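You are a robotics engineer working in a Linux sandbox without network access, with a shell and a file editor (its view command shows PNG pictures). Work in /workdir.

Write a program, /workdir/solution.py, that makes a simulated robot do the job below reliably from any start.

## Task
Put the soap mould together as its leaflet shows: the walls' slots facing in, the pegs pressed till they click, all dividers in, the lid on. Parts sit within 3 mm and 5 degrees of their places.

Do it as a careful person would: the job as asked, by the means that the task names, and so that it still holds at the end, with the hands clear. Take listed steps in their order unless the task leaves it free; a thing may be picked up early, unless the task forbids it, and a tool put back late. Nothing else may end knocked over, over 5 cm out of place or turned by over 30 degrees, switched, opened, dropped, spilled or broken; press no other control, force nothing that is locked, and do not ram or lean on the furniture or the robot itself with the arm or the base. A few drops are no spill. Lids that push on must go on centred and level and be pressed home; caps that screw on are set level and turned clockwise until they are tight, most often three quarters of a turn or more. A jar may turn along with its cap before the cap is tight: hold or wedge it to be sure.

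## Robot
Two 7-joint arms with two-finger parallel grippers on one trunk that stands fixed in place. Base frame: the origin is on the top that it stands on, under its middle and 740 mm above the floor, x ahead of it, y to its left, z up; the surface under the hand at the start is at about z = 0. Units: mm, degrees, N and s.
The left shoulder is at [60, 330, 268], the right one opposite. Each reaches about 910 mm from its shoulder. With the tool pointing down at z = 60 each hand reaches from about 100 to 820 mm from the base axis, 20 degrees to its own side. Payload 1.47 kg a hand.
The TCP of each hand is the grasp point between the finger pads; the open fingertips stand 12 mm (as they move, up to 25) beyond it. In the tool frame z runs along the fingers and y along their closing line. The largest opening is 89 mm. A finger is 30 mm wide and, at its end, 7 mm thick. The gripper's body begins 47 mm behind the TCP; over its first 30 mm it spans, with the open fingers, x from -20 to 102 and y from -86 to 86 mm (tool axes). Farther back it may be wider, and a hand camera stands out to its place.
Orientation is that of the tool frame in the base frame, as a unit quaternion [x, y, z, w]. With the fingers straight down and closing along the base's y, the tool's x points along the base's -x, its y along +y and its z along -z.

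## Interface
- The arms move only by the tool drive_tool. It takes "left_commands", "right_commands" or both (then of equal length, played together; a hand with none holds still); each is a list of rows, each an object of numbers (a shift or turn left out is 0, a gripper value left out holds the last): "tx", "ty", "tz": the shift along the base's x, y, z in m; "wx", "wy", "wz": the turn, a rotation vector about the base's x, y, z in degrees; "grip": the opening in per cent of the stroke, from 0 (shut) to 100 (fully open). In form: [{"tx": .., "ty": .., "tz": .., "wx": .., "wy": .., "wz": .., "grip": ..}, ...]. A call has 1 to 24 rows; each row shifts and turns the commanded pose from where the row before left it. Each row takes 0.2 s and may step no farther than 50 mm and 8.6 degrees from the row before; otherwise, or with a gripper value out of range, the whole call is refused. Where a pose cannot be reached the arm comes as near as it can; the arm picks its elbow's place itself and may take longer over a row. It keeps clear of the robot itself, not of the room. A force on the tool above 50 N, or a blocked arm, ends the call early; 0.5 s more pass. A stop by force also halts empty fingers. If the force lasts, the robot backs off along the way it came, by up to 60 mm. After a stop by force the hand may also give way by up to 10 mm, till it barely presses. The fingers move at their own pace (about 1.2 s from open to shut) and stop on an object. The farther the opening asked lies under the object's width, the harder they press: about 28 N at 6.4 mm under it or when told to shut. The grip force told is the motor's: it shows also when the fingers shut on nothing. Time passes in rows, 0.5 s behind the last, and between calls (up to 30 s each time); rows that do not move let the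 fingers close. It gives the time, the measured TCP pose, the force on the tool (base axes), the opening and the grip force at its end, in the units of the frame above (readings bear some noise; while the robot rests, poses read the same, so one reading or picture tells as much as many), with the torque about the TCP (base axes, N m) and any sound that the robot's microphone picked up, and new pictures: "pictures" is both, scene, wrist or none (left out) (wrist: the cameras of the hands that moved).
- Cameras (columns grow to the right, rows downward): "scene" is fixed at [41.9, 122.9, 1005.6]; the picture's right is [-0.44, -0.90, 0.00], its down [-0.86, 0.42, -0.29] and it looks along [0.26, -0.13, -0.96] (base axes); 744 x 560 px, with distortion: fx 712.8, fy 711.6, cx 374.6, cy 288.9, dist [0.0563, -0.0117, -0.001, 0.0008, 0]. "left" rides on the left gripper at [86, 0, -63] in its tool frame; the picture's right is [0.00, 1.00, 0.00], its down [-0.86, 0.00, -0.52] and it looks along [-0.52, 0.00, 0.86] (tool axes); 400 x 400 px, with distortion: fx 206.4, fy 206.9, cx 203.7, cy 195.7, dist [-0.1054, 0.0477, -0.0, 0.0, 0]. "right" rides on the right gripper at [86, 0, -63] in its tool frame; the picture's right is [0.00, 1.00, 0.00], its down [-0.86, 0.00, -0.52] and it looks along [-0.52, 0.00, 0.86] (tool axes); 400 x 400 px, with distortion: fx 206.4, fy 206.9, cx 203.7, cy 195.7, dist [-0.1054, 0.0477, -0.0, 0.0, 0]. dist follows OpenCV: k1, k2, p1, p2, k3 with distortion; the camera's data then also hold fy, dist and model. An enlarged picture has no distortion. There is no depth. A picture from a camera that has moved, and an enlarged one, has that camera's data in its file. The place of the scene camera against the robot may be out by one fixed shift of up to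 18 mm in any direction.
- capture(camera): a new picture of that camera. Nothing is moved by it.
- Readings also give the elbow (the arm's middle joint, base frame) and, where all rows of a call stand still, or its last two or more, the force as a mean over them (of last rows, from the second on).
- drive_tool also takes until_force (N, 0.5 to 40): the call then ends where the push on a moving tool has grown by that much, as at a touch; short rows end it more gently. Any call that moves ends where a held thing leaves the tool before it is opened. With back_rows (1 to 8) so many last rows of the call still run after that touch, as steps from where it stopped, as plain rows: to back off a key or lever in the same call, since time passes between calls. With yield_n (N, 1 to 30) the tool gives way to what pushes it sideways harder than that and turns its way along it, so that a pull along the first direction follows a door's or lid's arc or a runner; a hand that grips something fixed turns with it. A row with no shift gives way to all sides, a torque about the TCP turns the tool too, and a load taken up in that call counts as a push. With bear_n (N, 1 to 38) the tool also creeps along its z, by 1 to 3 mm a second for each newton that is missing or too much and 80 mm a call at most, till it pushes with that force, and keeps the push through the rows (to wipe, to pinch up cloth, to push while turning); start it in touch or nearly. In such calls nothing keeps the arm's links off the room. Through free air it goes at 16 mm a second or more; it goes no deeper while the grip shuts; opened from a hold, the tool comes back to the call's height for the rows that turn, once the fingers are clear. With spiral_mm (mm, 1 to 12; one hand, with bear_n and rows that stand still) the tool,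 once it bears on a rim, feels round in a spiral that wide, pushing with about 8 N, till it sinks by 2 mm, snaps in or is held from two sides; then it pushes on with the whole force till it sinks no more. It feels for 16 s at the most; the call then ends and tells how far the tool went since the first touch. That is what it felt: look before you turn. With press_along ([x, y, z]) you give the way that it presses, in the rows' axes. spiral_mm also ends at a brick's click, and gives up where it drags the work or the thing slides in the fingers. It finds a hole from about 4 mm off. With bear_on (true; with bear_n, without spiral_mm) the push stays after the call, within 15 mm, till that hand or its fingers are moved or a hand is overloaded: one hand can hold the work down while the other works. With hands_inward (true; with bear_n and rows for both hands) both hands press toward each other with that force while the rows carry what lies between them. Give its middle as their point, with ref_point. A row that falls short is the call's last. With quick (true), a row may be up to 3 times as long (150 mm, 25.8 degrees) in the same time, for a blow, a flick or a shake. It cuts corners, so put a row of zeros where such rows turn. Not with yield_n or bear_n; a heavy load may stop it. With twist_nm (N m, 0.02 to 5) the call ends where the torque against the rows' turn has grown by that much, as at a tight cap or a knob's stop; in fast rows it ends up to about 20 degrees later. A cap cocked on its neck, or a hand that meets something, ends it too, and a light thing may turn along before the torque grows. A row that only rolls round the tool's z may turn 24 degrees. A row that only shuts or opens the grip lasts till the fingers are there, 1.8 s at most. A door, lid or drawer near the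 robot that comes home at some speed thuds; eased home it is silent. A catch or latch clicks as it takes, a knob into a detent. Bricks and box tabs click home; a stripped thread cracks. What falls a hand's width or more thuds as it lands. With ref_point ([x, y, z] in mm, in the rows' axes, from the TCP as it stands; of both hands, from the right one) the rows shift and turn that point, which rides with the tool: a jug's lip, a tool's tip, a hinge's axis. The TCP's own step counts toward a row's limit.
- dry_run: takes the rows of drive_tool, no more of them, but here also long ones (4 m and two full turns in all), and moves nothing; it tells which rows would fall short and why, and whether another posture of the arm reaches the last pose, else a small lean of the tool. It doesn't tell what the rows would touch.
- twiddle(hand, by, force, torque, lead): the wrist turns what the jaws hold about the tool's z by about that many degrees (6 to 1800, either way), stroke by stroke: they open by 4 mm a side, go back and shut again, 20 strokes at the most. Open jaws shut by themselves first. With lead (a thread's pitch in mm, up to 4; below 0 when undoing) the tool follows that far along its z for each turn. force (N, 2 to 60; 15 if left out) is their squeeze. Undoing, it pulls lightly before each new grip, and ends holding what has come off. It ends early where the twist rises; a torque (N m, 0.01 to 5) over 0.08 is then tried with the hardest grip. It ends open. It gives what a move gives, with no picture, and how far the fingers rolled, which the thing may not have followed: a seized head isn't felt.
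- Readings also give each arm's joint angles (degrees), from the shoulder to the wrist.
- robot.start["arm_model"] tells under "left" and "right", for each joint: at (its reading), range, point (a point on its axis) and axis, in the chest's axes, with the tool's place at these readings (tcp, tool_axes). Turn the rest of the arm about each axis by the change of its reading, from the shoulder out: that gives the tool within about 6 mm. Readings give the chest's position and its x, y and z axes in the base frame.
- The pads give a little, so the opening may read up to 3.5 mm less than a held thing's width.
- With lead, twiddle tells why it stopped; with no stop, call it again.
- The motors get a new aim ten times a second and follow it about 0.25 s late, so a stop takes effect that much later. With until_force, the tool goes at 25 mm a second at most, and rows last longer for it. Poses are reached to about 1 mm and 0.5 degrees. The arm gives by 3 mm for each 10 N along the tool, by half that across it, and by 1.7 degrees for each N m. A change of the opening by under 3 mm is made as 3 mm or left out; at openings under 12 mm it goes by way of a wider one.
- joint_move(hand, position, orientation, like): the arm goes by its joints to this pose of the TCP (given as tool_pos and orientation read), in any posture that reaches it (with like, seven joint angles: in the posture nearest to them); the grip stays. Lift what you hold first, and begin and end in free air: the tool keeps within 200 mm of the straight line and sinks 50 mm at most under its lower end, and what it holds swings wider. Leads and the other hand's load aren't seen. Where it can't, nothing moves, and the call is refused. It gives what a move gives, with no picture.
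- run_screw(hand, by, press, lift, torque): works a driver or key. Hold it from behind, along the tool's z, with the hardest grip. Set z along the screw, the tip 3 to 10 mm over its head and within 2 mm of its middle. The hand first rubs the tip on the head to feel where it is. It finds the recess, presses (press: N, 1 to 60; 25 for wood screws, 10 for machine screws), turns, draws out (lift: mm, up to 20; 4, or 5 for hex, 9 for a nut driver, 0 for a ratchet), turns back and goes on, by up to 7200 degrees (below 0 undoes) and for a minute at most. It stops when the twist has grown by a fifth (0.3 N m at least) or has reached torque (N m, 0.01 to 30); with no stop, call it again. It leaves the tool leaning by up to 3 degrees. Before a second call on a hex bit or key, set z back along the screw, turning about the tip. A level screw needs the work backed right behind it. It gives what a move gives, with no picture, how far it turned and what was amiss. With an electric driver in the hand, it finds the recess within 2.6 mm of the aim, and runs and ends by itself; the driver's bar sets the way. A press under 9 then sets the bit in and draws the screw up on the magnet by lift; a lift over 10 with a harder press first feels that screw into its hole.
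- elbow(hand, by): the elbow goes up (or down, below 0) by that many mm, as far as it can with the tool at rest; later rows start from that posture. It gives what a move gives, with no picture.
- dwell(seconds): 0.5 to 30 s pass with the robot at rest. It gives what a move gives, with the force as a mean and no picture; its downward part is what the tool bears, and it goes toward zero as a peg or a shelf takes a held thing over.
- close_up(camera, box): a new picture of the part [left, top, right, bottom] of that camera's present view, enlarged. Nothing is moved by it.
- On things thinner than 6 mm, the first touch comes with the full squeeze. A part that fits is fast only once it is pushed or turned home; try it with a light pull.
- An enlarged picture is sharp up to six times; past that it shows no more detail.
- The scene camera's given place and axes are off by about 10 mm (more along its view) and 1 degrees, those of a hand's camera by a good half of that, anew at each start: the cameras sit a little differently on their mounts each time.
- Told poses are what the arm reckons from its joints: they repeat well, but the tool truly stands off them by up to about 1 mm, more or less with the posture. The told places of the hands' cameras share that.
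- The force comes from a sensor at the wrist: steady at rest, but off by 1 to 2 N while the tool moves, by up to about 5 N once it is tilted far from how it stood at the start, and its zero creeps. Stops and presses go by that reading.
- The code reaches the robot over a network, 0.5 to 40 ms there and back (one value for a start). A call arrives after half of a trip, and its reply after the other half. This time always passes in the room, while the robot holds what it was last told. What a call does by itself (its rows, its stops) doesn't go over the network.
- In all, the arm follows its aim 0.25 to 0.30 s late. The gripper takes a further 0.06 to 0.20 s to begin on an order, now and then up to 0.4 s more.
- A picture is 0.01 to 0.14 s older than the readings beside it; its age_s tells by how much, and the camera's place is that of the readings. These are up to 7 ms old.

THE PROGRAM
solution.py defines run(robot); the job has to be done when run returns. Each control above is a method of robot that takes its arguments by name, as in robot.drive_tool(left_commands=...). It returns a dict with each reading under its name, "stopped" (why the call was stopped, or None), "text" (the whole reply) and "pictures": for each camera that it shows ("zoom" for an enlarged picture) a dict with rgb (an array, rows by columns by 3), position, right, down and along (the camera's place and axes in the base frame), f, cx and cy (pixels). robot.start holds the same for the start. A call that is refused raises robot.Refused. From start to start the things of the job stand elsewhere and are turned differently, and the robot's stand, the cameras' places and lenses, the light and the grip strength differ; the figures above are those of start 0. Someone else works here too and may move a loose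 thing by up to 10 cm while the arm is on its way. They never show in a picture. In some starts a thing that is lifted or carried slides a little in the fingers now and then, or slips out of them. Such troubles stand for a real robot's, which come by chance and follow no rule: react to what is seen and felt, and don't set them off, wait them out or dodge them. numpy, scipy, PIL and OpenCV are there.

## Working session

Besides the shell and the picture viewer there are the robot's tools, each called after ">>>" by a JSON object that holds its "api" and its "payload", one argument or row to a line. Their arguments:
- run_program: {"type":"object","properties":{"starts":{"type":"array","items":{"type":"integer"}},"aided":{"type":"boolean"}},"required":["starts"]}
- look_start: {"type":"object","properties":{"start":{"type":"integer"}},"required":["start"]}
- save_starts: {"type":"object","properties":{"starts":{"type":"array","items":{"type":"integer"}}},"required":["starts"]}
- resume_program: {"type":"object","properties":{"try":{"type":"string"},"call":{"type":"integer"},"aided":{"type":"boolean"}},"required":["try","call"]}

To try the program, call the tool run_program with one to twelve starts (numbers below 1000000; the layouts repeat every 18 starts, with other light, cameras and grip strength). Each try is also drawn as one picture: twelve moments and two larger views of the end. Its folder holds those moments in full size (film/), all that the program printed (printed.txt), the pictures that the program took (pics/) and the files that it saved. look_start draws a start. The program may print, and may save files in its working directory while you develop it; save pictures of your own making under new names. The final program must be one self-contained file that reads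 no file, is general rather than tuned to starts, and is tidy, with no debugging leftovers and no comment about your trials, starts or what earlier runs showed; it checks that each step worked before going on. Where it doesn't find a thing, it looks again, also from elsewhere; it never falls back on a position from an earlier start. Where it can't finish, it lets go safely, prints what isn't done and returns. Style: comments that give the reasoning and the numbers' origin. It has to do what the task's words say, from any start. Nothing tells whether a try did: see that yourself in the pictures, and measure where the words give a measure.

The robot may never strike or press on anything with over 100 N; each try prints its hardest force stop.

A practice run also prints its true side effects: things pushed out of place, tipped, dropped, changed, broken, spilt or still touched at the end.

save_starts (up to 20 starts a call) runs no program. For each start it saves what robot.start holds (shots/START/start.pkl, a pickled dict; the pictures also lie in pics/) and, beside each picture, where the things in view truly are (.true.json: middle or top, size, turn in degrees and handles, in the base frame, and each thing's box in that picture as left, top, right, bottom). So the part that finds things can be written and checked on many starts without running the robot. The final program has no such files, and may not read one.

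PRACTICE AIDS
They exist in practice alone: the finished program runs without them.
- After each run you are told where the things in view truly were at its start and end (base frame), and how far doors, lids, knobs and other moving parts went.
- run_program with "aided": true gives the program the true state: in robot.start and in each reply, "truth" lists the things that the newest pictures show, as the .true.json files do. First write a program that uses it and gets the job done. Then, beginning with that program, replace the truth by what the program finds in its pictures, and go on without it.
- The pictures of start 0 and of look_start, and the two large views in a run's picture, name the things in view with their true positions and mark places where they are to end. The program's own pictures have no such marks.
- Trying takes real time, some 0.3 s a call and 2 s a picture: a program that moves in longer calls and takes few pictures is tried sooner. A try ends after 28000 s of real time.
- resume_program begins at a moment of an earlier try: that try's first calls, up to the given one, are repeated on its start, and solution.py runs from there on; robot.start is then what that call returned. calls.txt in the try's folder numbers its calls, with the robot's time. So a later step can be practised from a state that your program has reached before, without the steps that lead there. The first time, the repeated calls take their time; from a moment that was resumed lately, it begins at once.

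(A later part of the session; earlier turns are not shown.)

```bash
cd /workdir; sed -n 1,290p src/h_job.py
```

```text
from g_plan import *
# ---------------------------------------------------------------------------
# The job.
# ---------------------------------------------------------------------------

# Camera places for looking over the left half of the table, as (eye, target, the way the camera
# stands out); the right half mirrors them. A second survey uses the second pair, and so on.
STATIONS = ((((480, 500, 440), (380, 330, 0), 50), ((230, 170, 440), (350, 260, 0), 180)),
            (((250, 560, 440), (350, 380, 0), 130), ((430, 110, 440), (390, 250, 0), -110)))
# Slack of a part between the fingers (tool axes): it can only slide and turn on the pads.
SNUG, SLID = (1.5, 0.6, 1.0, 0.3, 1.0, 0.3), (6, 0.6, 5, 0.3, 6, 0.3)
# A camera that is not yet calibrated may be centimetres off along its view, and so may the table.
SEEMING_HEIGHTS = range(-32, 33, 8)
OVERRUN = 12.0   # how far a part is lowered past its reckoned home, as it may sit higher in the grip
TOLERANCE = 3.0  # how far any end of a part may seem off its seat, as the task says
PATIENCE = 24    # steps spent on one part before the job is given up; two or three are usual


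def grid(xs, ys, z=20):
    return np.array([(x, y, z) for x in np.linspace(*xs, 13) for y in np.linspace(*ys, 13)])


def firmness(fit):
    """A held part's support, with a say for the few edges that would show that it has slid."""
    return 0.7 * fit.support + 0.3 * fit.cross_support


class Job:
    def __init__(self, robot):
        readings = dict(robot.start)
        self.arms = [Arm(robot, side, readings) for side in ("left", "right")]
        self.scene = Scene()
        self.planner = Planner(self.scene, self.arms)
        self.uncalibrated = list(self.arms)
        self.surveys = 0
        self.surveyed = False   # whether all has gone as expected since the last survey
        self.last_place = None  # where the part being worked on was last known to be
        self.source = None      # the pose from which the part in hand was taken
        self.tries = 0          # how often the part in hand has been tried as it is held
        self.setbacks = (Trouble, robot.Refused)

    # --- moving about ---

    def go(self, arm, goal, onward=None):
        try:
            start, way = self.planner.route(arm, goal, goal if onward is None else onward)
            if start[2, 3] > arm.aim[2, 3] + 1:
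                arm.move(start)
            for pose, joints in way:
                arm.jump(pose, joints)
            if arm.aim[2, 3] > goal[2, 3] + 0.1:
                arm.move(goal)
        except OutOfReach:
            arm.refused.append(goal)
            raise

    def park(self, arm):
        if apart(arm.aim, arm.parking)[0] > 5:
            self.go(arm, arm.parking)

    def travel(self, arm, goal, onward=None):
        self.park(self.planner.other(arm))
        self.go(arm, goal, onward)

    def lift(self, arm):
        """Draw the held part straight up, slowly while it may still rub on its neighbours."""
        for height, stride in ((35, 8.0), (CARRY, 20.0)):
            rise = height - arm.held.points[:, 2].min()
            if rise > 3:
                arm.move(moved(arm.aim, rise * EZ), stride)

    # --- looking ---

    def look_from(self, arm, eyes, points, grain):
        for _ in range(3):
            pose = self.planner.lookout(arm, eyes, points.mean(0))
            if pose is None:
                break
            with contextlib.suppress(OutOfReach):
                self.travel(arm, pose)
                return arm.cover(points, grain)
        return []

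    def look_with_either(self, eyes, points, grain):
        """The arm that is near and has a comfortable reach goes first."""
        target = points.mean(0)
        arm = min(self.arms, key=lambda arm: abs(length(target - arm.model.shoulder) - 480)
                  + length(target - arm.pose[:3, 3]) / 4)
        return (self.look_from(arm, eyes, points, grain)
                or self.look_from(self.planner.other(arm), eyes, points, grain))

    def find_mould(self):
        """Search with a free hand around where it was, or at first in the middle of the table."""
        mould, arms = self.scene.mould, [arm for arm in self.arms if not arm.load]
        middle = np.array([*(mould.middle[:2] if mould else (330, 50)), 0])
        for arm, (x, y) in itertools.product(arms, ((-30, 10), (50, -130), (50, 130))):
            arm.grip(STROKE)
            views = self.look_from(arm, [middle + (x, y, 480)], middle + grid((-230, 230), (-270, 270)), 0.9)
            heights = SEEMING_HEIGHTS if arm in self.uncalibrated else (0,)
            fit = self.scene.sight_mould(EdgeVolume(views, AREA), views, heights)
            note("find mould", round(fit.support, 2), fit.middle, yaw_of(fit.pose))
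            if fit.support > 0.6:
                self.scene.mould = Thing(fit.shape, levelled(fit.pose))
                return
        raise Trouble("the mould is not to be seen")

    def calibrate_camera(self, arm):
        """Look at the base from both sides, and with the wrist turned both ways."""
        mould, sightings = self.scene.mould, []
        above = shift(*mould.middle[:2], 250) @ turn(EZ, arm.outward(mould.middle))
        for aside, yaw in ((130, 0), (-20, 120), (20, -120), (-130, 0)):
            poses = (above @ shift(-back, aside) @ turn(EZ, yaw) @ DOWN for back in (40, 90, 0, 140))
            self.travel(arm, min(poses, key=lambda pose: max(self.planner.strain(arm, pose), 2)))
            views = arm.cover(mould.points, 1.0)
            around = mould.middle[:2] + [[-40], [40]]
            fit = self.scene.sight_mould(EdgeVolume(views, around), views, SEEMING_HEIGHTS)
            sightings += [(view, fit.pose) for view in views]
        mount, pose, misfit = calibrate(sightings, mould.pose)
        note("calib", arm.side, mount[:3, 3], rotvec(mount), pose[:2, 3], yaw_of(pose), misfit)
        if misfit > 1.0:
            self.scene.mould = None
            raise Trouble("the pictures of the base do not agree")
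        arm.mount[:], mould.pose = mount, pose

    def survey(self):
        """Look over the whole table and find everything on it."""
        views, overviews = [], []
        for arm in self.arms:
            arm.grip(STROKE)
            mirror = np.array([1, arm.sign, 1])
            for eye, target, yaw in STATIONS[self.surveys % len(STATIONS)]:
                self.travel(arm, viewpoint(eye * mirror, target * mirror, yaw * arm.sign))
                views += arm.cover(grid((100, 660), (20, 620)) * mirror, 0.8)
                overviews.append(arm.picture([0, 0, *arm.lens.size]))
        self.surveys, self.surveyed = self.surveys + 1, True
        self.scene.recognise(views, overviews)

    def hunt(self, kind):
        """After a mishap, look closer where it happened, unless all of this kind show clearly."""
        clear = [fit for fit in self.scene.parts(kind) if fit.support > 0.72]
        if self.last_place is None or len(clear) == len(self.scene.free_seats(kind)):
            return
        place, views = self.last_place * (1, 1, 0), []
        for angle in range(0, 360, 120):
            eyes = [place + turn(EZ, angle + 50 * self.surveys)[:3, :3] @ (out, 0, 340) for out in (150, 80)]
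            views += self.look_with_either(eyes, place + grid((-190, 190), (-190, 190)), 0.6)
        self.scene.hunt(kind, place, views)
        note("hunt", [(round(t.support, 2), t.middle, round(tilt_of(t.pose))) for t in self.scene.parts(kind)])

    def look_around(self, thing):
        """Close pictures of a thing from both of its sides, from where most of it shows."""
        axes, views = level_axes(thing.shape, thing.pose), []
        points, solids = thing.points[::5], self.scene.solids(thing)

        def hidden(eye):
            hits = [ray_hits(apply(inv(pose), points), apply(inv(pose), eye), boxes, -1.0)
                    for boxes, pose in solids]
            return round(3 * np.any(hits, axis=0).mean())

        for side in BOTH:
            eyes = [apply(axes @ turn(EZ, side * angle), (out, 0, 230))
                    for out in (110, 50) for angle in (90, 55, 125, 15, 165)]
            views += self.look_with_either(sorted(eyes, key=hidden), thing.points, 0.35)
        return views

    def inspect(self, thing):
        views, solids = self.look_around(thing), self.scene.solids(thing)
        fit = fit_part(thing.shape, thing.pose, views, solids)
        fit = best_of([fit, fit_part(thing.shape, fit.pose, views, solids)])
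        note("  inspect", round(fit.support, 2), fit.middle, fit.middle - thing.middle, round(tilt_of(fit.pose), 1))
        if fit.support < 0.5:
            raise Trouble("it is not where it was")
        thing.pose, self.last_place = fit.pose, fit.middle

    def see_part(self, arm, thing):
        """Measure a part from the hand that is about to take it. One camera place tells little
        about heights, so these stay as they are."""
        fit = Fit(thing.shape, thing.pose, arm.cover(thing.points, 0.3), self.scene.solids(thing),
                  (3, 3, 0.4, 0.3, 0.3, 2))
        note("  hover", round(fit.support, 2), *between(thing.pose, fit.pose))
        if fit.support < 0.45:
            raise Trouble("it is not where it was")
        thing.pose = fit.pose

    def see_load(self, arm, views, side_views=()):
        """Measure how the part sits between the fingers: as it did, sunk by its weight, or turned
        about where they hold it. Of a divider seen edge-on, only the first two can be told."""
        held, views = arm.held, [*views, *side_views]
        pads = arm.pose @ shift(*arm.contact())
        down = unit(pads[2, 1] * pads[:3, 1] - EZ)
        fit, *others = (Fit(held.shape, moved(held.pose, sag * down), views, [], SNUG, pads)
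                        for sag in (0, 2.5, 5, 7.5, 10))
        snug = fit  # dev
        edge_on = arm.width < 5 and not side_views
        if not edge_on:
            lost = max(map(firmness, [fit, *others])) < 0.55
            slides = itertools.product((0, 7), range(-60, 61, 5)) if lost else [(0, 0)]
            others += [Fit(held.shape, moved(pads, sag * down) @ turn(EY, angle) @ inv(pads) @ held.pose,
                           views, [], SLID, pads) for sag, angle in slides]
        other = max((other for other in others if other.amount >= fit.amount / 2), key=firmness, default=fit)
        if firmness(other) > firmness(fit) + (0.08 if edge_on else 0.03):
            fit = other
        note("  load", *np.round([snug.support, snug.cross_support, fit.support, fit.cross_support], 2), round(fit.amount), *between(arm.load.pose, inv(arm.pose) @ fit.pose))
        if firmness(fit) < 0.45 or not arm.grips(arm.width):
            raise Trouble("it does not sit in the fingers as it should")
        arm.load.pose = inv(arm.pose) @ fit.pose

    def show_load(self, arm):
        """Hold the part out with its face toward the other hand's camera, and measure it."""
        watcher, views = self.planner.other(arm), []
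        poses = (shift(300, 140 * arm.sign, 200) @ turn(EZ, yaw) @ DOWN for yaw in (0, 180))
        self.travel(arm, min(poses, key=lambda pose: self.planner.strain(arm, pose)))
        held = arm.held
        eyes = [held.middle + (x, 240 * watcher.sign, 170) for x in (0, 90, -60)]
        if (pose := self.planner.lookout(watcher, eyes, held.middle)) is not None:
            watcher.grip(STROKE)
            self.go(watcher, pose)
            views = watcher.cover(held.points, 0.35, arm)
        self.see_load(arm, arm.cover(held.points, 0.3), views)

    def see_mould(self, views, slack):
        """The mould's pose as these pictures show it. It is not levelled: the camera's own small
        errors then cancel against those of a part in the same pictures."""
        mould = self.scene.mould
        fit = Fit(mould.shape, mould.pose, views, self.scene.solids(mould),
                  (slack, slack, 0.7, 0.2, 0.2, slack / 2))
        note("  mould", round(fit.support, 2), round(fit.amount), *between(mould.pose, fit.pose))
        if fit.support < 0.5:
            raise Trouble("the mould is not where it was")
        mould.pose = levelled(fit.pose)
        return fit.pose

    # --- taking hold ---

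    def fetch(self, kind):
        """Take up the handiest part of this kind, unless it turns out to be in its seat already."""
        self.planner.sequel.cache_clear()
        things = self.scene.parts(kind)
        if not things:
            raise Trouble("it is not to be seen")
        # A part that has come to lie on the mould is in the way of the others.
        things = [thing for thing in things if self.scene.mould.distance([thing.middle * (1, 1, 0)]) <= 0] or things
        first = len(things) > 1 and self.planner.pick(kind, things)
        thing = first.thing if first else things[self.surveys % len(things)]
        self.inspect(thing)
        beside, above, number = self.scene.nearest_seat(kind, thing.pose)
        if kind.shape is PEG and beside < 6 and above < 18:
            self.check_seat(self.press_peg(kind.seats[number]), kind, thing, number)
        elif max(beside, above) < TOLERANCE:
            self.scene.build(kind, number, thing)
        elif pick := self.planner.pick(kind, [thing]):
            self.take(pick)
        else:
            self.slide(thing, *self.planner.sliding(kind, thing))

    def slide(self, thing, arm, tool, by):
        """Draw a part along under shut fingertips. 1.5 mm past the touch they bear with 7 N or so."""
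        note("  slide", arm.side, tool[:3, 3], tool[:3, 2], by)
        arm.grip(0)
        self.travel(arm, moved(tool, HOVER * EZ), tool)
        self.see_part(arm, thing)
        arm.move(moved(tool, 20 * EZ))
        arm.feel(moved(tool, -8 * EZ))
        arm.drive(moved(arm.aim, -1.5 * EZ))
        note("  bear", arm.pose[:3, 3], arm.read("ft_force"))
        arm.drive(moved(arm.aim, by), stride=6.0, until_force=15.0)
        note("  slid", arm.pose[:3, 3], arm.read("ft_force"), extra(arm))
        arm.move(moved(arm.aim, HOVER * EZ))
        thing.pose = moved(thing.pose, by)

    def close_on(self, arm, shape, grip, planned):
        """Shut the fingers on a part that was to be taken with the tool at `planned`."""
        arm.grip(max(grip.width - 10, 0))
        note("  grip", arm.opening, grip.width, arm.read("ft_force"), arm.read("gripper_force"))
        if not arm.grips(grip.width):
            raise Trouble("the fingers did not close on it")
        x, _, z = apply(inv(arm.pose), planned[:3, 3])
        arm.load, arm.width = Thing(shape, shift(x, 0, z) @ inv(grip.pose)), grip.width
        self.tries = 0

    def take(self, pick):
        note("  pick", pick.arm.side, "lean", round(lean_of(pick.tool)), pick.opening, pick.grip.pose[:3, 3])
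        arm, thing = pick.arm, pick.thing
        self.planner.failed.append((arm, pick.tool))
        arm.grip(pick.opening)
        self.travel(arm, pick.tool @ shift(z=-HOVER), pick.tool)
        self.see_part(arm, thing)
        if not arm.can_drive(pick.tool, moved(pick.tool, CARRY * EZ)):
            raise Trouble("the arm cannot reach it that way")
        arm.move(pick.tool @ shift(z=-40))
```

```bash
cd /workdir; sed -n 290,530p src/h_job.py
```

```text
        arm.move(pick.tool @ shift(z=-40))
        if not arm.feel(pick.tool @ shift(z=-6), stride=5.0):
            arm.feel(pick.tool, stride=1.0)  # the fingertips may meet the table
        note("  down", *between(pick.tool, arm.pose), bool(arm.reply["stopped"]))
        if apart(arm.pose, pick.tool)[0] > 3.5:
            raise Trouble("the fingers met something on their way")
        self.see_part(arm, thing)
        self.close_on(arm, thing.shape, pick.grip, pick.tool)
        self.scene.loose.remove(thing)
        self.source = arm.held.pose
        self.lift(arm)
        self.see_load(arm, arm.cover(arm.held.points, 0.3))
        self.planner.failed.pop()

    def pass_over(self, giver, kind, pose, twin, grip):
        """Hand the part to the other hand, which takes it from its top."""
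        taker = self.planner.other(giver)
        taker.grip(grip.width + 14)
        self.travel(giver, pose @ inv(giver.load.pose))
        self.go(taker, pose @ twin @ grip.pose @ shift(z=-100))
        taker.move(pose @ twin @ grip.pose @ shift(z=-45))
        views = taker.cover(giver.held.points, 0.25, giver)
        self.see_load(giver, giver.cover(giver.held.points, 0.25), views)
        # The two arms disagree by a millimetre or two, so the taker's own picture decides.
        fit = Fit(kind.shape, giver.held.pose, views, [], (1.5, 1.5, 1.5, 0.3, 0.3, 0.3))
        note("  pass", round(fit.support, 2), *between(giver.held.pose, fit.pose))
        tool = fit.pose @ twin @ grip.pose
        taker.move(tool @ shift(z=-35))
        taker.feel(tool, stride=4.0)
        note("  in", *between(tool, taker.pose), taker.reply["stopped"])
        if apart(taker.pose, tool)[0] > 3.5:
            raise Trouble("the other hand did not get to it")
        self.close_on(taker, kind.shape, grip, tool)
        giver.let_go(giver.width + 14)
        giver.move(giver.aim @ shift(z=-80), stride=15.0)

    def release(self, arm, opening):
        thing = arm.held
        self.scene.loose.append(thing)
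        self.last_place = thing.middle
        arm.let_go(opening)
        return thing

    def lay_down(self, arm):
        tool = self.planner.laying_down(arm, self.source)
        self.travel(arm, moved(tool, 25 * EZ), tool)
        arm.feel(moved(tool, -1.5 * EZ))
        note("  laid", arm.held.middle, *between(tool, arm.pose))
        self.release(arm, arm.width + 14)
        arm.move(arm.aim @ shift(z=-HOVER))

    # --- building ---

    def look_past_load(self, arm):
        """Pictures of the mould and the held part, which is measured in them."""
        views = arm.cover(np.vstack([self.scene.mould.points, arm.held.points]), 0.3)
        self.see_load(arm, views)
        for view in views:
            view.blockers.append(arm.held.solid)
        return views

    def look_past_lid(self, arm):
        """The lid hides the whole mould, so it is held to one side and then to the other."""
        over = moved(arm.aim, (CARRY - arm.held.pose[2, 3]) * EZ)
        views = []
        arm.move(over)
        for side in BOTH:
            for aside in (over @ shift(0, side * y) for y in (80, 50)):
                if self.planner.room(arm, aside, self.scene.things()) > 12 and arm.can_drive(aside):
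                    arm.move(aside)
                    views += self.look_past_load(arm)
                    break
        arm.move(over)
        return views

    def line_up(self, arm, seat, height, slack):
        """Bring the held part this high over its seat, by pictures that show both. Returns the
        tool's height with the part home."""
        views = self.look_past_lid(arm) if arm.load.shape is LID else self.look_past_load(arm)
        goal = self.see_mould(views, slack) @ seat @ inv(arm.load.pose)
        arm.move(moved(goal, height * EZ), stride=8.0)
        return goal[2, 3]

    def lower(self, arm, home, short):
        """Lower the held part till it rests. Returns whether the tool is then less than `short` over
        its home. Where the part rubs on its guides, a light push helps it on; on a rim it doesn't."""
        while arm.grips(arm.width):
            if not arm.feel(at_height(arm.aim, home - OVERRUN)):
                raise Trouble("there is no seat under it")
            height = arm.pose[2, 3]
            note("  lower", height - home, arm.read("ft_force"), extra(arm))
            if height < home + short:
                return True
            arm.press(height - 2.5, 8.0)
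            if arm.pose[2, 3] > height - 1.5:
                return False
        raise Trouble("it has slipped out of the fingers")

    def seat(self, arm, kind, number, seat):
        goal = self.scene.mould.pose @ seat @ inv(arm.load.pose)
        self.travel(arm, moved(goal, (CARRY - seat[2, 3]) * EZ), goal)
        home = self.line_up(arm, seat, kind.entry + 12, 5.0)
        if kind.shape is not LID:
            home = self.line_up(arm, seat, kind.entry + 4, 1.5)
        radii = [0, 1.5, 2.5, 4.0]
        while arm.pose[2, 3] > home + kind.short and not self.lower(arm, home, kind.short):
            if not radii:
                raise Trouble("it does not go in")
            radius = radii.pop(0)
            if radius:
                arm.search(radius)
                note("  search", arm.pose[2, 3] - home, arm.read("ft_force"), extra(arm))
            else:
                arm.move(moved(arm.aim, 5 * EZ))
                home = self.line_up(arm, seat, arm.pose[2, 3] - home - 2, 1.5)
        clicked = arm.press(home - OVERRUN, 10.0)
        note("  home", arm.pose[2, 3] - home, clicked)
        thing = self.release(arm, finger_room(arm.pose, arm.width, self.scene.things())[1])
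        if kind.shape is PEG and not clicked:
            arm.move(arm.aim @ shift(z=-38))
            arm = self.press_peg(seat, arm)
        else:
            arm.move(arm.aim @ shift(z=-HOVER), stride=15.0)
        self.check_seat(arm, kind, thing, number)

    def press_peg(self, seat, near=None):
        """A peg slides in the grip from about 17 N on, so shut fingertips press it home, with up
        to 43 N (the robot stops at 50). Returns the arm that did it."""
        arm, home = self.planner.pressing(seat, near)
        arm.grip(0)
        above = moved(home, 22 * EZ)
        if max(apart(arm.aim, above)) > 40:
            self.travel(arm, moved(home, HOVER * EZ), home)
        arm.move(above)
        arm.feel(home, stride=3.0)
        arm.press(home[2, 3] - 4, 43.0)
        note("  press", *between(home, arm.pose))
        arm.move(moved(arm.aim, 50 * EZ))
        return arm

    def check_seat(self, arm, kind, thing, number):
        """See that the part is in its place; in doubt, look from both sides."""
        for look in (lambda: arm.cover(self.scene.mould.points, 0.4), lambda: self.look_around(thing)):
            views = look()
            mould = self.see_mould(views, 3.0)
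            fit = Fit(kind.shape, mould @ kind.seats[number], views, self.scene.solids(thing),
                      (1, 1, 3, 2, 2, 1))
            thing.pose = self.scene.mould.pose @ inv(mould) @ fit.pose
            beside, above, _ = self.scene.nearest_seat(kind, thing.pose)
            note("  check", round(fit.support, 2), round(fit.amount), beside, above)
            if fit.support > 0.5 and max(beside, above) < TOLERANCE:
                self.scene.build(kind, number, thing)
                return
        raise Trouble("it does not sit in its place")

    def advance(self, kind):
        """Take the next step with a part of this kind, as things now stand."""
        if not self.scene.mould:
            self.find_mould()
        while self.uncalibrated:
            self.calibrate_camera(self.uncalibrated[0])
            self.uncalibrated.pop(0)
        arm = next((arm for arm in self.arms if arm.load), None)
        if not arm:
            if not self.surveyed:
                self.survey()
                self.hunt(kind)
            note(kind.name)
            return self.fetch(kind)
        self.tries += 1
        if self.tries > 3:
            return self.lay_down(arm)
        if self.tries > 1:
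            self.show_load(arm)
            self.find_mould()
        self.planner.sequel.cache_clear()
        for plan, act in ((self.planner.seating, self.seat), (self.planner.passing, self.pass_over)):
            cost, *way = plan(arm, kind, arm.load.pose, arm.width)
            if cost < np.inf:
                return act(arm, kind, *way)
        return self.lay_down(arm)

    def recover(self):
        """After a setback, bring the hands into free air with what they still hold."""
        self.surveyed = False
        for arm in self.arms:
            if arm.load and not arm.grips(arm.width):
                self.last_place, arm.load = arm.held.middle, None
        for arm in sorted(self.arms, key=lambda arm: bool(arm.load)):
            if arm.load:
                self.lift(arm)
            elif self.planner.room(arm, arm.pose, self.planner.obstacles(arm)) < 25:
                if arm.opening > 1.5 and arm.read("gripper_force") > 5:
                    arm.grip(arm.opening + 10)
                arm.move(arm.aim @ shift(z=-HOVER), stride=15.0)

    def attempt(self, what, step, *arguments):
        """Take a step; if it fails, say so and recover. Returns whether it worked."""
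        try:
            step(*arguments)
            return True
        except self.setbacks as setback:
            print(f"{what}: {setback}")
            note("TROUBLE", setback)
            with contextlib.suppress(*self.setbacks):
                self.recover()
            return False

    def add_part(self, kind):
        free = len(self.scene.free_seats(kind))
        for _ in range(PATIENCE):
            self.attempt(kind.name, self.advance, kind)
            if len(self.scene.free_seats(kind)) < free:
                self.last_place = None
                return True
        return False

    def run(self):
        for kind in [kind for kind in KINDS for _ in self.scene.free_seats(kind)]:
            if not self.add_part(kind):
                print("Not done, still to go in:", ", ".join(
                    f"{len(self.scene.free_seats(left))} x {left.name}"
                    for left in KINDS if self.scene.free_seats(left)))
                break
        for arm in self.arms * 3:
            if not arm.load or self.attempt("letting go", self.lay_down, arm):
                self.attempt("clearing the hands", self.park, arm)
        note("DONE", len(self.scene.built))


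def run(robot):
    Job(robot).run()
```

```bash
cd /workdir; cat dev/harness.py dev/entry.py dev/dbg.py dev/lg dev/lr dev/rp.py dev/edit.py; ls runs | tail -22
```

```text
"""Development entry: runs src/h_job with logging of every call and pickles of the recent views."""
import os; os.environ['OPENBLAS_NUM_THREADS']='1'
import sys,pickle,time,traceback,collections,copy
import builtins
builtins.note=lambda *w:None
builtins.extra=lambda arm:[l for l in arm.reply['text'].split('\n') if not l.startswith(('time','left_','right_','chest','left joints','right joints')) and 'as much as was asked' not in l]
import h_job
from h_job import *
cv2.setNumThreads(1)
np.set_printoptions(precision=2,suppress=True,linewidth=200)
ALL=[BASE,RACK,BOARD,LEAFLET,SIDE,END,PEG,LONG,SHORT,LID]; NAMES='base rack board leaflet side end peg long short lid'.split()
class Rec:
    def __init__(s,r,log): s.r=r; s.Refused=r.Refused; s.start=r.start; s.n=0; s.log=log; s.truth=None; s.t=0
    def __getattr__(s,n):
        def f(**k):
            s.n+=1
            o=getattr(s.r,n)(**k); s.t=o.get('time',s.t)
            if o.get('truth'): s.truth=o['truth']
            if n not in('close_up',): s.log.write(f"#{s.n} {n} {[(a,b) for a,b in k.items() if 'comm' not in a and a not in('like','orientation','position')]} {o['text']!r}\n"); s.log.flush()
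            return o
        return f
def state(job):
    sc=job.scene
    return dict(last=job.last_place,mould=sc.mould.pose,built=[(KINDS.index(k),n) for k,n in sc.built],stands=[(ALL.index(t.shape),t.pose) for t in sc.stands],loose=[(ALL.index(t.shape),t.pose) for t in sc.loose],
        arms=[(a.mount.copy(),a.aim,a.load and (ALL.index(a.load.shape),a.load.pose),a.width) for a in job.arms])
def restore(job,S):
    sc=job.scene; sc.mould=Thing(BASE,S['mould']); sc.built=[]
    for k,n in S['built']: sc.loose=[0]; sc.build(KINDS[k],n,0)
    job.uncalibrated=[]; job.surveyed=True; job.last_place=S.get('last')
    sc.stands=[Thing(ALL[k],p) for k,p in S['stands']]; sc.loose=[Thing(ALL[k],p) for k,p in S['loose']]
    for a,(m,aim,ld,w) in zip(job.arms,S['arms']): a.mount[:]=m; a.aim=aim; a.load=ld and Thing(ALL[ld[0]],ld[1]); a.width=w
def make(robot,resume=None):
    rec=Rec(robot,open('replies.txt','w')); out=open('log.txt','w'); states={}
    if resume:
        first=pickle.load(open(f'/workdir/runs/{resume[0]}/first.pkl','rb')); rec.start={**first,**{k:v for k,v in robot.dwell(seconds=0.5).items() if k!='pictures'}}; rec.n=resume[1]+1
    pickle.dump(dict(rec.start),open('first.pkl','wb'))
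    job=Job(rec); job.rec=rec
    if resume:
        S=pickle.load(open(f'/workdir/runs/{resume[0]}/states.pkl','rb')); restore(job,S[max(k for k in S if k<=resume[1])])
    def note(*w):
        print(f'#{rec.n} {rec.t:.0f}s',*[round(x,2) if isinstance(x,float) else x for x in w],file=out,flush=True)
        if job.scene.mould: states[rec.n]=state(job); pickle.dump(states,open('states.pkl','wb'))
    builtins.note=note; job.note=note
    os.makedirs('views',exist_ok=True); cover=Arm.cover
    def cov(arm,p,g,*h):
        vs=cover(arm,p,g,*h); keep=[]
        for v in vs:
            c=copy.copy(v); c.rgb=cv2.imencode('.jpg',v.rgb,[1,95,cv2.IMWRITE_JPEG_SAMPLING_FACTOR,cv2.IMWRITE_JPEG_SAMPLING_FACTOR_444])[1]; keep.append(c)
        pickle.dump(keep,open(f'views/{rec.n}.pkl','wb')); return vs
    Arm.cover=cov
    rc=Scene.recognise
    def recog(sc,v,*a,**k):
        t=time.time(); rc(sc,v,*a,**k); note('survey',len(v),round(time.time()-t),' '.join(f"{NAMES[ALL.index(x.shape)]}{x.support:.2f}({x.middle[0]:.0f},{x.middle[1]:.0f},{x.middle[2]:.0f})" for x in sc.stands+sc.loose))
    Scene.recognise=recog
    return job
def guarded(job,f):
    t=time.time()
    try: f()
    except Exception: job.note(traceback.format_exc()); print(traceback.format_exc()[-500:])
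    print('real',round(time.time()-t),'cpu',round(time.process_time()),'MB',__import__('resource').getrusage(0).ru_maxrss//1000)
import sys; sys.path[:0]=['/workdir/dev','/workdir/src']
import harness
def run(robot):
    harness.h_job.PATIENCE=10
    job=harness.make(robot); harness.guarded(job,job.run)
from common import *
import harness; from harness import *
def rundir(r): return sorted(glob.glob(f'/workdir/runs/{r}*'))[0]
def views(r,a,b=None):
    out=[]
    for n in sorted(int(os.path.basename(f)[:-4]) for f in glob.glob(rundir(r)+'/views/*.pkl')):
        if a<=n<=(b or a):
            for v in pickle.load(open(f'{rundir(r)}/views/{n}.pkl','rb')): v.rgb=cv2.imdecode(v.rgb,1); v.fields={}; v.n=n; out.append(v)
    return out
class Fake:
    Refused=Exception
    def __init__(s,st): s.start=st
def jobat(r,n):
    import re,ast
    st=pickle.load(open(rundir(r)+'/first.pkl','rb'))
    for l in open(rundir(r)+'/replies.txt'):
        if int(l.split()[0][1:])>n: break
        for k,v in re.findall(r"((?:left|right)_(?:tool_pos|orientation|opening|joint angles)): (\[[^\]]*\]|[-\d.]+)",l): st[k]=ast.literal_eval(v)
    job=Job(Fake(st)); S=pickle.load(open(rundir(r)+'/states.pkl','rb')); restore(job,S[max(k for k in S if k<=n)]); return job
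def show(vs,things,cols=3,sc=1.5,path='/workdir/dev/a.png'):
    sheet([draw(v,[(t.shape,t.pose) for t in things if t],sc,v.n) for v in vs],cols,path)
#!/bin/bash
# lg RUN [n]: short log
grep -v "plan\|  load\|hover\|  down\|  grip\|  mould\|  pass\| in \[\|step\|lower\|  home" /workdir/runs/$1/log.txt | cut -c1-${3:-150} | tail -n ${2:-40}
#!/bin/bash
# lr RUN a b [pattern to drop]: log between calls
awk -v a=$2 -v b=$3 '{n=substr($1,2)+0} n>=a && n<=b' /workdir/runs/$1/log.txt | grep -v "${4:- step\|plan}" | sed 's/leaflet.*board[^ ]* //' | cut -c1-${5:-150}
import sys,re,glob
r=sorted(glob.glob(f'/workdir/runs/{sys.argv[1]}*'))[0]; side=sys.argv[2]; a,b=int(sys.argv[3]),int(sys.argv[4])
for l in open(r+'/replies.txt'):
    n=int(l.split()[0][1:])
    if a<=n<=b:
        g=lambda k:(re.search(side+'_'+k+r': (\[[^\]]*\]|[-\d.]+)',l) or [0,''])[1]
        ex=[x for x in l.strip()[:-1].split('\\n')[1:] if not x.startswith(('left_','right_','chest','left joints','right joints'))]
        print(l[:l.index(']')+1].replace('drive_tool','d').replace("('press_along', [0, 0, -1]",''),(re.search(r'time: ([\d.]+)',l) or [0,''])[1],g('tool_pos'),'F',g('ft_force'),'o',g('opening'),g('joint angles') if len(sys.argv)>5 else '',[x[:90] for x in ex])
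def sub(path,a,b,n=1):
    path='/workdir/'+path; s=open(path).read(); assert s.count(a)>=1,(path,a); open(path,'w').write(s.replace(a,b) if n==0 else s.replace(a,b,n))
def span(path,a,b,new):
    path='/workdir/'+path; s=open(path).read(); i=s.index(a); j=s.index(b,i+1) if b else len(s); open(path,'w').write(s[:i]+new+s[j:])
018_start8
018_start9
019_start1
019_start13
019_start14
019_start23
019_start27
019_start35
019_start4
019_start54
019_start58
019_start9
020_start14
020_start23
020_start58
020_start60
020_start62
020_start64
020_start65
020_start69
020_start70
020_start9
```

```bash
cd /workdir; cat src/c_vision.py src/c2_search.py
```

```text
from b_parts import *
# ---------------------------------------------------------------------------
# Vision: the edges of the known shapes are matched to the edges in the pictures.
# ---------------------------------------------------------------------------

FAINT = 1.5    # edge strength (grey levels per pixel) that counts half; grain stays under it
CHANCE = 0.45  # mean edge response that a shape can collect where it is not


def edge_field(image):
    """Strength and direction of the sharp edges, as strength * (cos, sin) of the double angle.

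    The gradient of a blurred copy and the strength that is usual nearby are taken off, which
    removes soft shadows, wood grain and the camera's own grain."""
    def tensor(blur):
        smooth = cv2.GaussianBlur(image, (0, 0), blur)
        gx, gy = (np.atleast_3d(cv2.Sobel(smooth, -1, i, 1 - i, scale=1 / 8)) for i in (1, 0))
        double = np.dstack([(gx * gx - gy * gy).sum(2), 2 * (gx * gy).sum(2)])
        return double, np.sqrt(np.hypot(double[..., 0], double[..., 1]))

    double, fine = tensor(0.9)
    strength = np.maximum(fine - tensor(3.0)[1], 0)
    usual = cv2.medianBlur(np.minimum(strength * 50, 150).astype(np.uint8), 41) / np.float32(50)
    strength = np.maximum(strength - 1.5 * usual - 0.1, 0)
    return double * (strength / (fine ** 2 + 1e-6))[..., None]


def red_edge_field(rgb):
    """The changes of hue around the red pegs; shading and shadows leave the hue as it is.

    R * B / G^2 hardly changes with a warm or cool cast: its logarithm is about 0.9 on a peg,
    0.3 on the base and below 0 on wood."""
    r, g, b = np.log(rgb.astype(np.float32) + 12).transpose(2, 0, 1)
    red = np.minimum(*(cv2.GaussianBlur(c, (0, 0), 1.5) for c in (r + b - 2 * g - 0.3, r - g - 0.5)))
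    near = cv2.dilate(np.clip(red / 0.15, 0, 1), np.ones((11, 11)))
    return edge_field(150 * (r - g)) * near[..., None]


class View:
    """One picture. Its camera is where the robot tells, corrected by the hand's mount error."""

    def __init__(self, picture, mount, blockers=()):
        axes = np.column_stack([picture[k] for k in ("right", "down", "along")])
        self.told = frame(*Rotation.from_matrix(axes).as_matrix().T, picture["position"])
        self.mount = mount
        self.blockers = list(blockers)
        self.rgb = np.asarray(picture["rgb"])
        self.size = np.array(self.rgb.shape[1::-1])
        self.focal = np.array([picture["f"], picture.get("fy", picture["f"])])
        self.centre = np.array([picture["cx"], picture["cy"]]) - 0.5  # told from the corner
        self.bend = picture.get("dist", (0.0, 0.0))
        self.fields = {}

    @property
    def pose(self):
        return self.told @ self.mount

    def field(self, red):
        if red not in self.fields:
            self.fields[red] = (red_edge_field(self.rgb) if red
                                else edge_field(self.rgb.astype(np.float32)))
        return self.fields[red]

    def pixels(self, local):
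        """Pixels of points given in the camera's frame."""
        flat = local[:, :2] / np.maximum(local[:, 2:], 1.0)
        r2 = np.minimum((flat ** 2).sum(1, keepdims=True), 4.0)
        return flat * (1 + self.bend[0] * r2 + self.bend[1] * r2 ** 2) * self.focal + self.centre

    def shows(self, pixels):
        return ((pixels > 2) & (pixels < self.size - 3)).all(1)

    def sees(self, points, solids):
        """Which points are in the picture and behind none of the solids (boxes, pose)."""
        pose = self.pose
        seen = self.shows(self.pixels(apply(inv(pose), points)))
        for boxes, place in self.blockers + solids:
            if not seen.any():
                break
            back = inv(place)
            local, eye = apply(back, points[seen]), apply(back, pose[:3, 3])
            hull = np.array([[boxes[:, 0].min(0), boxes[:, 1].max(0)]])
            hidden = ray_hits(local, eye, hull, 0.0)
            hidden[hidden] = ray_hits(local[hidden], eye, boxes, -0.5)
            seen[seen] = ~hidden
        return seen


class Match:
    """The edge response across each visible edge point of a shape, `reach` mm to either side,
    and how far each point moves across its edge (in pixels) when the shape moves about `pivot`."""

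    def __init__(self, shape, pose, pivot, views, solids, reach):
        found = []
        for view in views:
            camera = view.pose
            to_camera = inv(camera) @ pose
            frame_px = view.pixels(apply(to_camera, shape.corners))
            if (frame_px.max(0) < 0).any() or (frame_px.min(0) > view.size).any():
                continue
            points, ways = shape.edges(inv(to_camera)[:3, 3])
            seen = view.sees(apply(pose, points), solids)
            if not seen.any():
                continue
            local, ways = apply(to_camera, points[seen]), ways[seen] @ to_camera[:3, :3].T
            pixels = view.pixels(local)
            along = view.pixels(local + ways) - pixels
            across = unit(along)[:, ::-1] * [1, -1]
            scale = view.focal[0] / local[:, 2]
            about = inv(camera) @ pivot
            slope = np.column_stack([((view.pixels(local + 0.1 * axis) - pixels) * across).sum(1)
                                     for axis in about[:3, :3].T]) / 0.1
            lever = np.radians(np.cross(apply(inv(about), local), slope))
            weight = np.minimum(np.linalg.norm(along, axis=1) / scale, 1.0)
            # Edges that fall on one line of the picture, as on a face seen edge-on, count once.
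            cells = (np.floor((pixels * across).sum(1) / 3)
                     + 1j * np.floor((pixels * unit(along)).sum(1) / (3 * np.median(scale))))
            cells = np.unique(cells, return_inverse=True)[1]
            weight /= np.maximum(np.bincount(cells, weight)[cells], 1.0)
            found.append((view, pixels, across, np.hstack([slope, lever]), scale, weight))
        self.amount = sum(item[5].sum() for item in found)
        if not found:
            return
        self.slopes, self.scale, self.weight = (np.concatenate([item[k] for item in found])
                                                for k in (3, 4, 5))
        self.half = int(min(reach * np.percentile(self.scale, 90), 60)) + 3
        self.steps = np.arange(-self.half, self.half + 1.0)
        rows = []
        for view, pixels, across, _, scale, _ in found:
            spots = (pixels[:, None] + self.steps[:, None] * across[:, None]).astype(np.float32)
            # From close by a peg's plain edges count too: in the hand's shadow it shows no hue.
            field = sum(cv2.remap(view.field(red), spots, None, cv2.INTER_LINEAR)
                        for red in {shape.red, shape.red and scale.mean() < 2.2})
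            turned = (field @ [1, 1j]) * ((across @ [1, -1j]) ** 2)[:, None]
            rows.append(np.maximum(turned.real - np.abs(turned.imag), 0))  # none from 22 deg off
        self.strength = np.vstack(rows).astype(np.float32)
        self.response = self.strength / (self.strength + FAINT)

    def supports(self):
        """Mean response within half a millimetre (at least one pixel) of the shape's edges: of
        all of them, and of those that move when the shape slides in the pivot's x-z plane."""
        if not self.amount:
            return 0.0, 0.0
        near = np.abs(self.steps) <= np.maximum(0.5 * self.scale, 1.0)[:, None]
        crossing = np.abs(unit(self.slopes[:, :3])[:, 1]) < 0.7
        return [float((self.response * near).max(1) @ weight / max(weight.sum(), 1e-6))
                for weight in (self.weight, self.weight * crossing)]

    def search(self, slack):
        """The move within the slack that collects most response (cross-entropy method). It
        finds the right one of several parallel edges, which a local fit cannot."""
        dice = np.random.default_rng(0)
        rows = dice.choice(len(self.weight), 500, p=self.weight / self.weight.sum())
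        response, slopes = self.response[rows], self.slopes[rows]
        response[:, [0, -1]] = 0
        best = np.zeros((1, 6))
        for share in (0.6, 0.35, 0.2, 0.1, 0.05):
            blur = share * 0.4 * np.sqrt(np.mean(slopes ** 2 @ slack ** 2)) + 0.7
            spread = response.copy()
            for step in range(1, int(2 * blur) + 1):
                wide = cv2.dilate(response, np.ones((1, 2 * step + 1)))
                spread = np.maximum(spread, wide * np.exp(-0.5 * (step / blur) ** 2))
            jolts = dice.normal(size=(400, 6)) * (dice.random((400, 6)) < 0.6) * share * slack
            trials = np.vstack([best, best[dice.integers(len(best), size=400)] + jolts])
            spots = np.clip(np.rint(trials @ slopes.T) + self.half, 0, 2 * self.half).astype(int)
            score = spread[np.arange(len(rows)), spots].mean(1)
            best = trials[np.argsort(0.01 * ((trials / slack) ** 2).sum(1) - score)[:12]]
        return best[0]

    def settle(self, slack, gone):
        """The least-squares move onto the nearest edges; `gone` is the move made so far."""
        left, middle, right = self.strength[:, :-2], self.strength[:, 1:-1], self.strength[:, 2:]
        peaks = ((middle >= left) & (middle > right)) * self.response[:, 1:-1] ** 2
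        places = self.steps[1:-1] + np.clip(
            0.5 * (left - right) / np.minimum(left - 2 * middle + right, -1e-6), -0.5, 0.5)
        move, rows = np.zeros(6), np.arange(len(peaks))
        for width in (2.0, 1.4, 1.0, 1.0):
            blur = width * np.maximum(0.3 * self.scale, 0.8)[:, None]
            pull = peaks * np.exp(-0.5 * ((places - (self.slopes @ move)[:, None]) / blur) ** 2)
            chosen = pull.argmax(1)
            weighted = self.slopes.T * (pull[rows, chosen] * self.weight)
            # Neighbouring points err alike, so the prior counts as if they were 2 px off.
            prior = 4.0 / slack ** 2
            move = np.linalg.solve(weighted @ self.slopes + np.diag(prior),
                                   weighted @ places[rows, chosen] - prior * gone)
        return move


def level_axes(shape, pose):
    """A level frame in the shape's middle, with x along its longest side as seen from above."""
    sides = pose[:2, :3] * (shape.high - shape.low)
    x, y = sides[:, np.linalg.norm(sides, axis=0).argmax()]
    return shift(*apply(pose, shape.middle)) @ turn(EZ, np.degrees(np.arctan2(y, x)))


class Fit(Thing):
    """A shape's pose, refined from a guess.

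    slack: how far the guess may be off along and about the axes of `axes` (or level_axes).
    support and cross_support: see Match.supports. evidence: its sum over what chance would give."""

    def __init__(self, shape, pose, views, solids, slack, axes=None, search=True):
        slack, gone = np.array(slack, float), np.zeros(6)
        pivot = level_axes(shape, pose) if axes is None else axes
        reach = 2.0 * slack[:3].max()
        super().__init__(shape, pose)
        for stage in range(0 if search else 1, 4):
            match = Match(shape, self.pose, pivot, views, solids, reach if stage == 0 else 1.5)
            if stage == 3 or not match.amount:
                break
            move = match.search(slack) if stage == 0 else match.settle(slack, gone)
            gone += move
            step = pivot @ shift(*move[:3]) @ turn(move[3:], 1.0) @ inv(pivot)
            self.pose, pivot = step @ self.pose, step @ pivot
        self.amount, (self.support, self.cross_support) = match.amount, match.supports()
        self.evidence = self.amount * (self.support - CHANCE)
from c_vision import *


def unexplained(view, things):
    """A mask of the picture that is 0 along the things' edges and on the leaflet's drawings."""
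    mask = np.ones(view.size[::-1], np.uint8)
    for thing in things:
        to_camera = inv(view.pose) @ thing.pose
        points, ways = thing.shape.edges(inv(to_camera)[:3, 3])
        ahead = apply(to_camera, points)[:, 2] > 40
        strokes = np.stack([view.pixels(apply(to_camera, points + 1.5 * s * ways)[ahead])
                            for s in BOTH], axis=1).round().astype(np.int32)
        cv2.polylines(mask, list(strokes), False, 0, 3)
        if thing.shape is LEAFLET and ahead.any():
            cv2.fillConvexPoly(mask, cv2.convexHull(strokes.reshape(-1, 2)), 0)
    return mask


class EdgeVolume:
    """For searching a whole area: the pictures' edges, cast back onto level planes.

    A real edge falls on the same cells from every camera place only in the plane of its own
    height, so a cell keeps the sum of the two camera places that speak most for it. Edges that
    the known things account for are left out."""

    CELL, LAYER, BINS, RIM = 2.0, 4.0, 12, 110  # mm, mm, directions, cells around the area

    def __init__(self, views, area, red=False, known=()):
        self.corner = np.array(area[0], float)
        self.cells = np.ceil((np.array(area[1]) - self.corner) / self.CELL).astype(int)
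        self.layers, self.stations = {}, {}
        for view in views:
            field = view.field(red) @ [1, 1j]
            rows, columns = np.nonzero(np.abs(field) * unexplained(view, known) > 0.5 * FAINT)
            field = field[rows, columns]
            flat = (np.column_stack([columns, rows]) - view.centre) / view.focal
            angle = np.angle(field) / 2
            rays = np.column_stack([flat, np.ones(len(flat))])
            normals = np.cross(rays, np.column_stack([-np.sin(angle), np.cos(angle), 0 * angle]))
            rays, normals = rays @ view.pose[:3, :3].T, normals @ view.pose[:3, :3].T
            heading = np.arctan2(normals[:, 0], -normals[:, 1])
            response = (100 * np.abs(field) / (np.abs(field) + FAINT)).astype(np.uint8)
            down = rays[:, 2] < -0.2
            eye = view.pose[:3, 3]
            station = next((k for k in self.stations if length(eye - k) < 30), tuple(eye))
            self.stations.setdefault(station, []).append(
                (eye, rays[down, :2] / rays[down, 2:], self.bin(heading[down], 0), response[down]))

    def bin(self, heading, rounding):
        return np.floor(heading / np.pi * self.BINS + rounding).astype(int) % self.BINS

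    def layer(self, number):
        if number not in self.layers:
            size = self.cells + 2 * self.RIM
            first, second = np.zeros((2, self.BINS, *size), np.uint8)
            for edges in self.stations.values():
                grid = np.zeros_like(first)
                for eye, run, bins, response in edges:
                    spots = eye[:2] + run * (number * self.LAYER - eye[2]) - self.corner
                    spots = np.rint(spots / self.CELL).astype(int) + self.RIM
                    on = ((spots >= 0) & (spots < size)).all(1)
                    np.maximum.at(grid, (bins[on], *spots[on].T), response[on])
                grid = np.maximum(grid, np.roll(grid, 1, 0))
                wide = np.array([cv2.dilate(plane, np.ones((3, 3))) for plane in grid])
                grid = np.maximum(grid, wide - wide // 4)
                first, second = np.maximum(first, grid), np.maximum(second, np.minimum(first, grid))
            self.layers[number] = first + second
        return self.layers[number]

    def guesses(self, shape, rest, count, quick=False):
        """The best places and turns for a shape that lies as `rest` says, as (score, pose)."""
        eyes = [apply(inv(rest), turn(EZ, a)[:3, :3] @ (300, 0, 1000)) for a in (45, 135, 225, 315)]
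        points, ways = (np.vstack(part) for part in zip(*map(shape.edges, eyes)))
        points, ways = apply(rest, points), ways @ rest[:3, :3].T
        usable = (np.abs(ways[:, 2]) < 0.5) & (np.hypot(*points.T[:2]) < (self.RIM - 1) * self.CELL)
        # Long straight lines are everywhere, so the few edges across them get an equal say.
        across = np.abs(ways[:, 0]) < 0.7
        chosen = np.concatenate([np.resize(np.random.default_rng(0).permutation(group), 30 if quick else 70)
                                 for group in map(np.flatnonzero, (usable & across, usable & ~across))
                                 if len(group)])
        points, ways = points[chosen], ways[chosen]
        layers = [self.layer(int(round(z / self.LAYER))) for z in points[:, 2]]
        best, best_yaw = np.zeros(self.cells, np.uint16), np.zeros(self.cells, np.float32)
        step = np.degrees((2.5 if quick else 1.7) * self.CELL / np.hypot(*points.T[:2]).max())
        for yaw in np.arange(0, 360, step):
            spin = turn(EZ, yaw)
            spots = np.rint(apply(spin, points)[:, :2] / self.CELL).astype(int) + self.RIM
            bins = self.bin(np.arctan2(ways[:, 1], ways[:, 0]) + np.radians(yaw), 0.5)
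            total = np.zeros(self.cells, np.uint16)
            for layer, k, (i, j) in zip(layers, bins, spots.tolist()):
                total += layer[k, i:i + self.cells[0], j:j + self.cells[1]]
            best_yaw[total > best] = yaw
            best = np.maximum(best, total)
        found = []
        for _ in range(count):
            i, j = np.unravel_index(best.argmax(), best.shape)
            place = shift(*(self.corner + self.CELL * np.array([i, j])))
            found.append((best[i, j] / (200 * len(points)), place @ turn(EZ, best_yaw[i, j]) @ rest))
            best[max(i - 5, 0):i + 6, max(j - 5, 0):j + 6] = 0
        return found


def resting(shape, attitude, floor):
    """The shape so turned, with its middle over the origin and its lowest point at `floor`."""
    pose = attitude @ shift(*-shape.middle)
    return shift(z=floor - apply(pose, shape.points)[:, 2].min()) @ pose


def calibrate(sightings, base):
    """A hand camera's mount error and the base's pose, from the base's pose as it seemed in
    pictures taken with the wrist turned different ways. Also gives the misfit in pixels."""
    seen = []
    for view, seemed in sightings:
        points = BASE.points[view.sees(apply(seemed, BASE.points), [])][::8]
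        seen.append((view, points, view.pixels(apply(inv(view.pose) @ seemed, points))))

    def unpack(v):
        return shift(*v[:3]) @ turn(v[3:6], 1.0), moved(base, (v[6], v[7], 0), (0, 0, v[8]))

    def misfit(v):
        mount, pose = unpack(v)
        errors = [view.pixels(apply(inv(view.told @ mount) @ pose, points)) - pixels
                  for view, points, pixels in seen]
        return np.r_[np.vstack(errors).ravel(), v[:6] / (5, 5, 10, 0.6, 0.6, 0.6)]  # told tolerances

    result = least_squares(misfit, np.zeros(9))
    return (*unpack(result.x), float(np.sqrt(np.mean(result.fun ** 2))))
```

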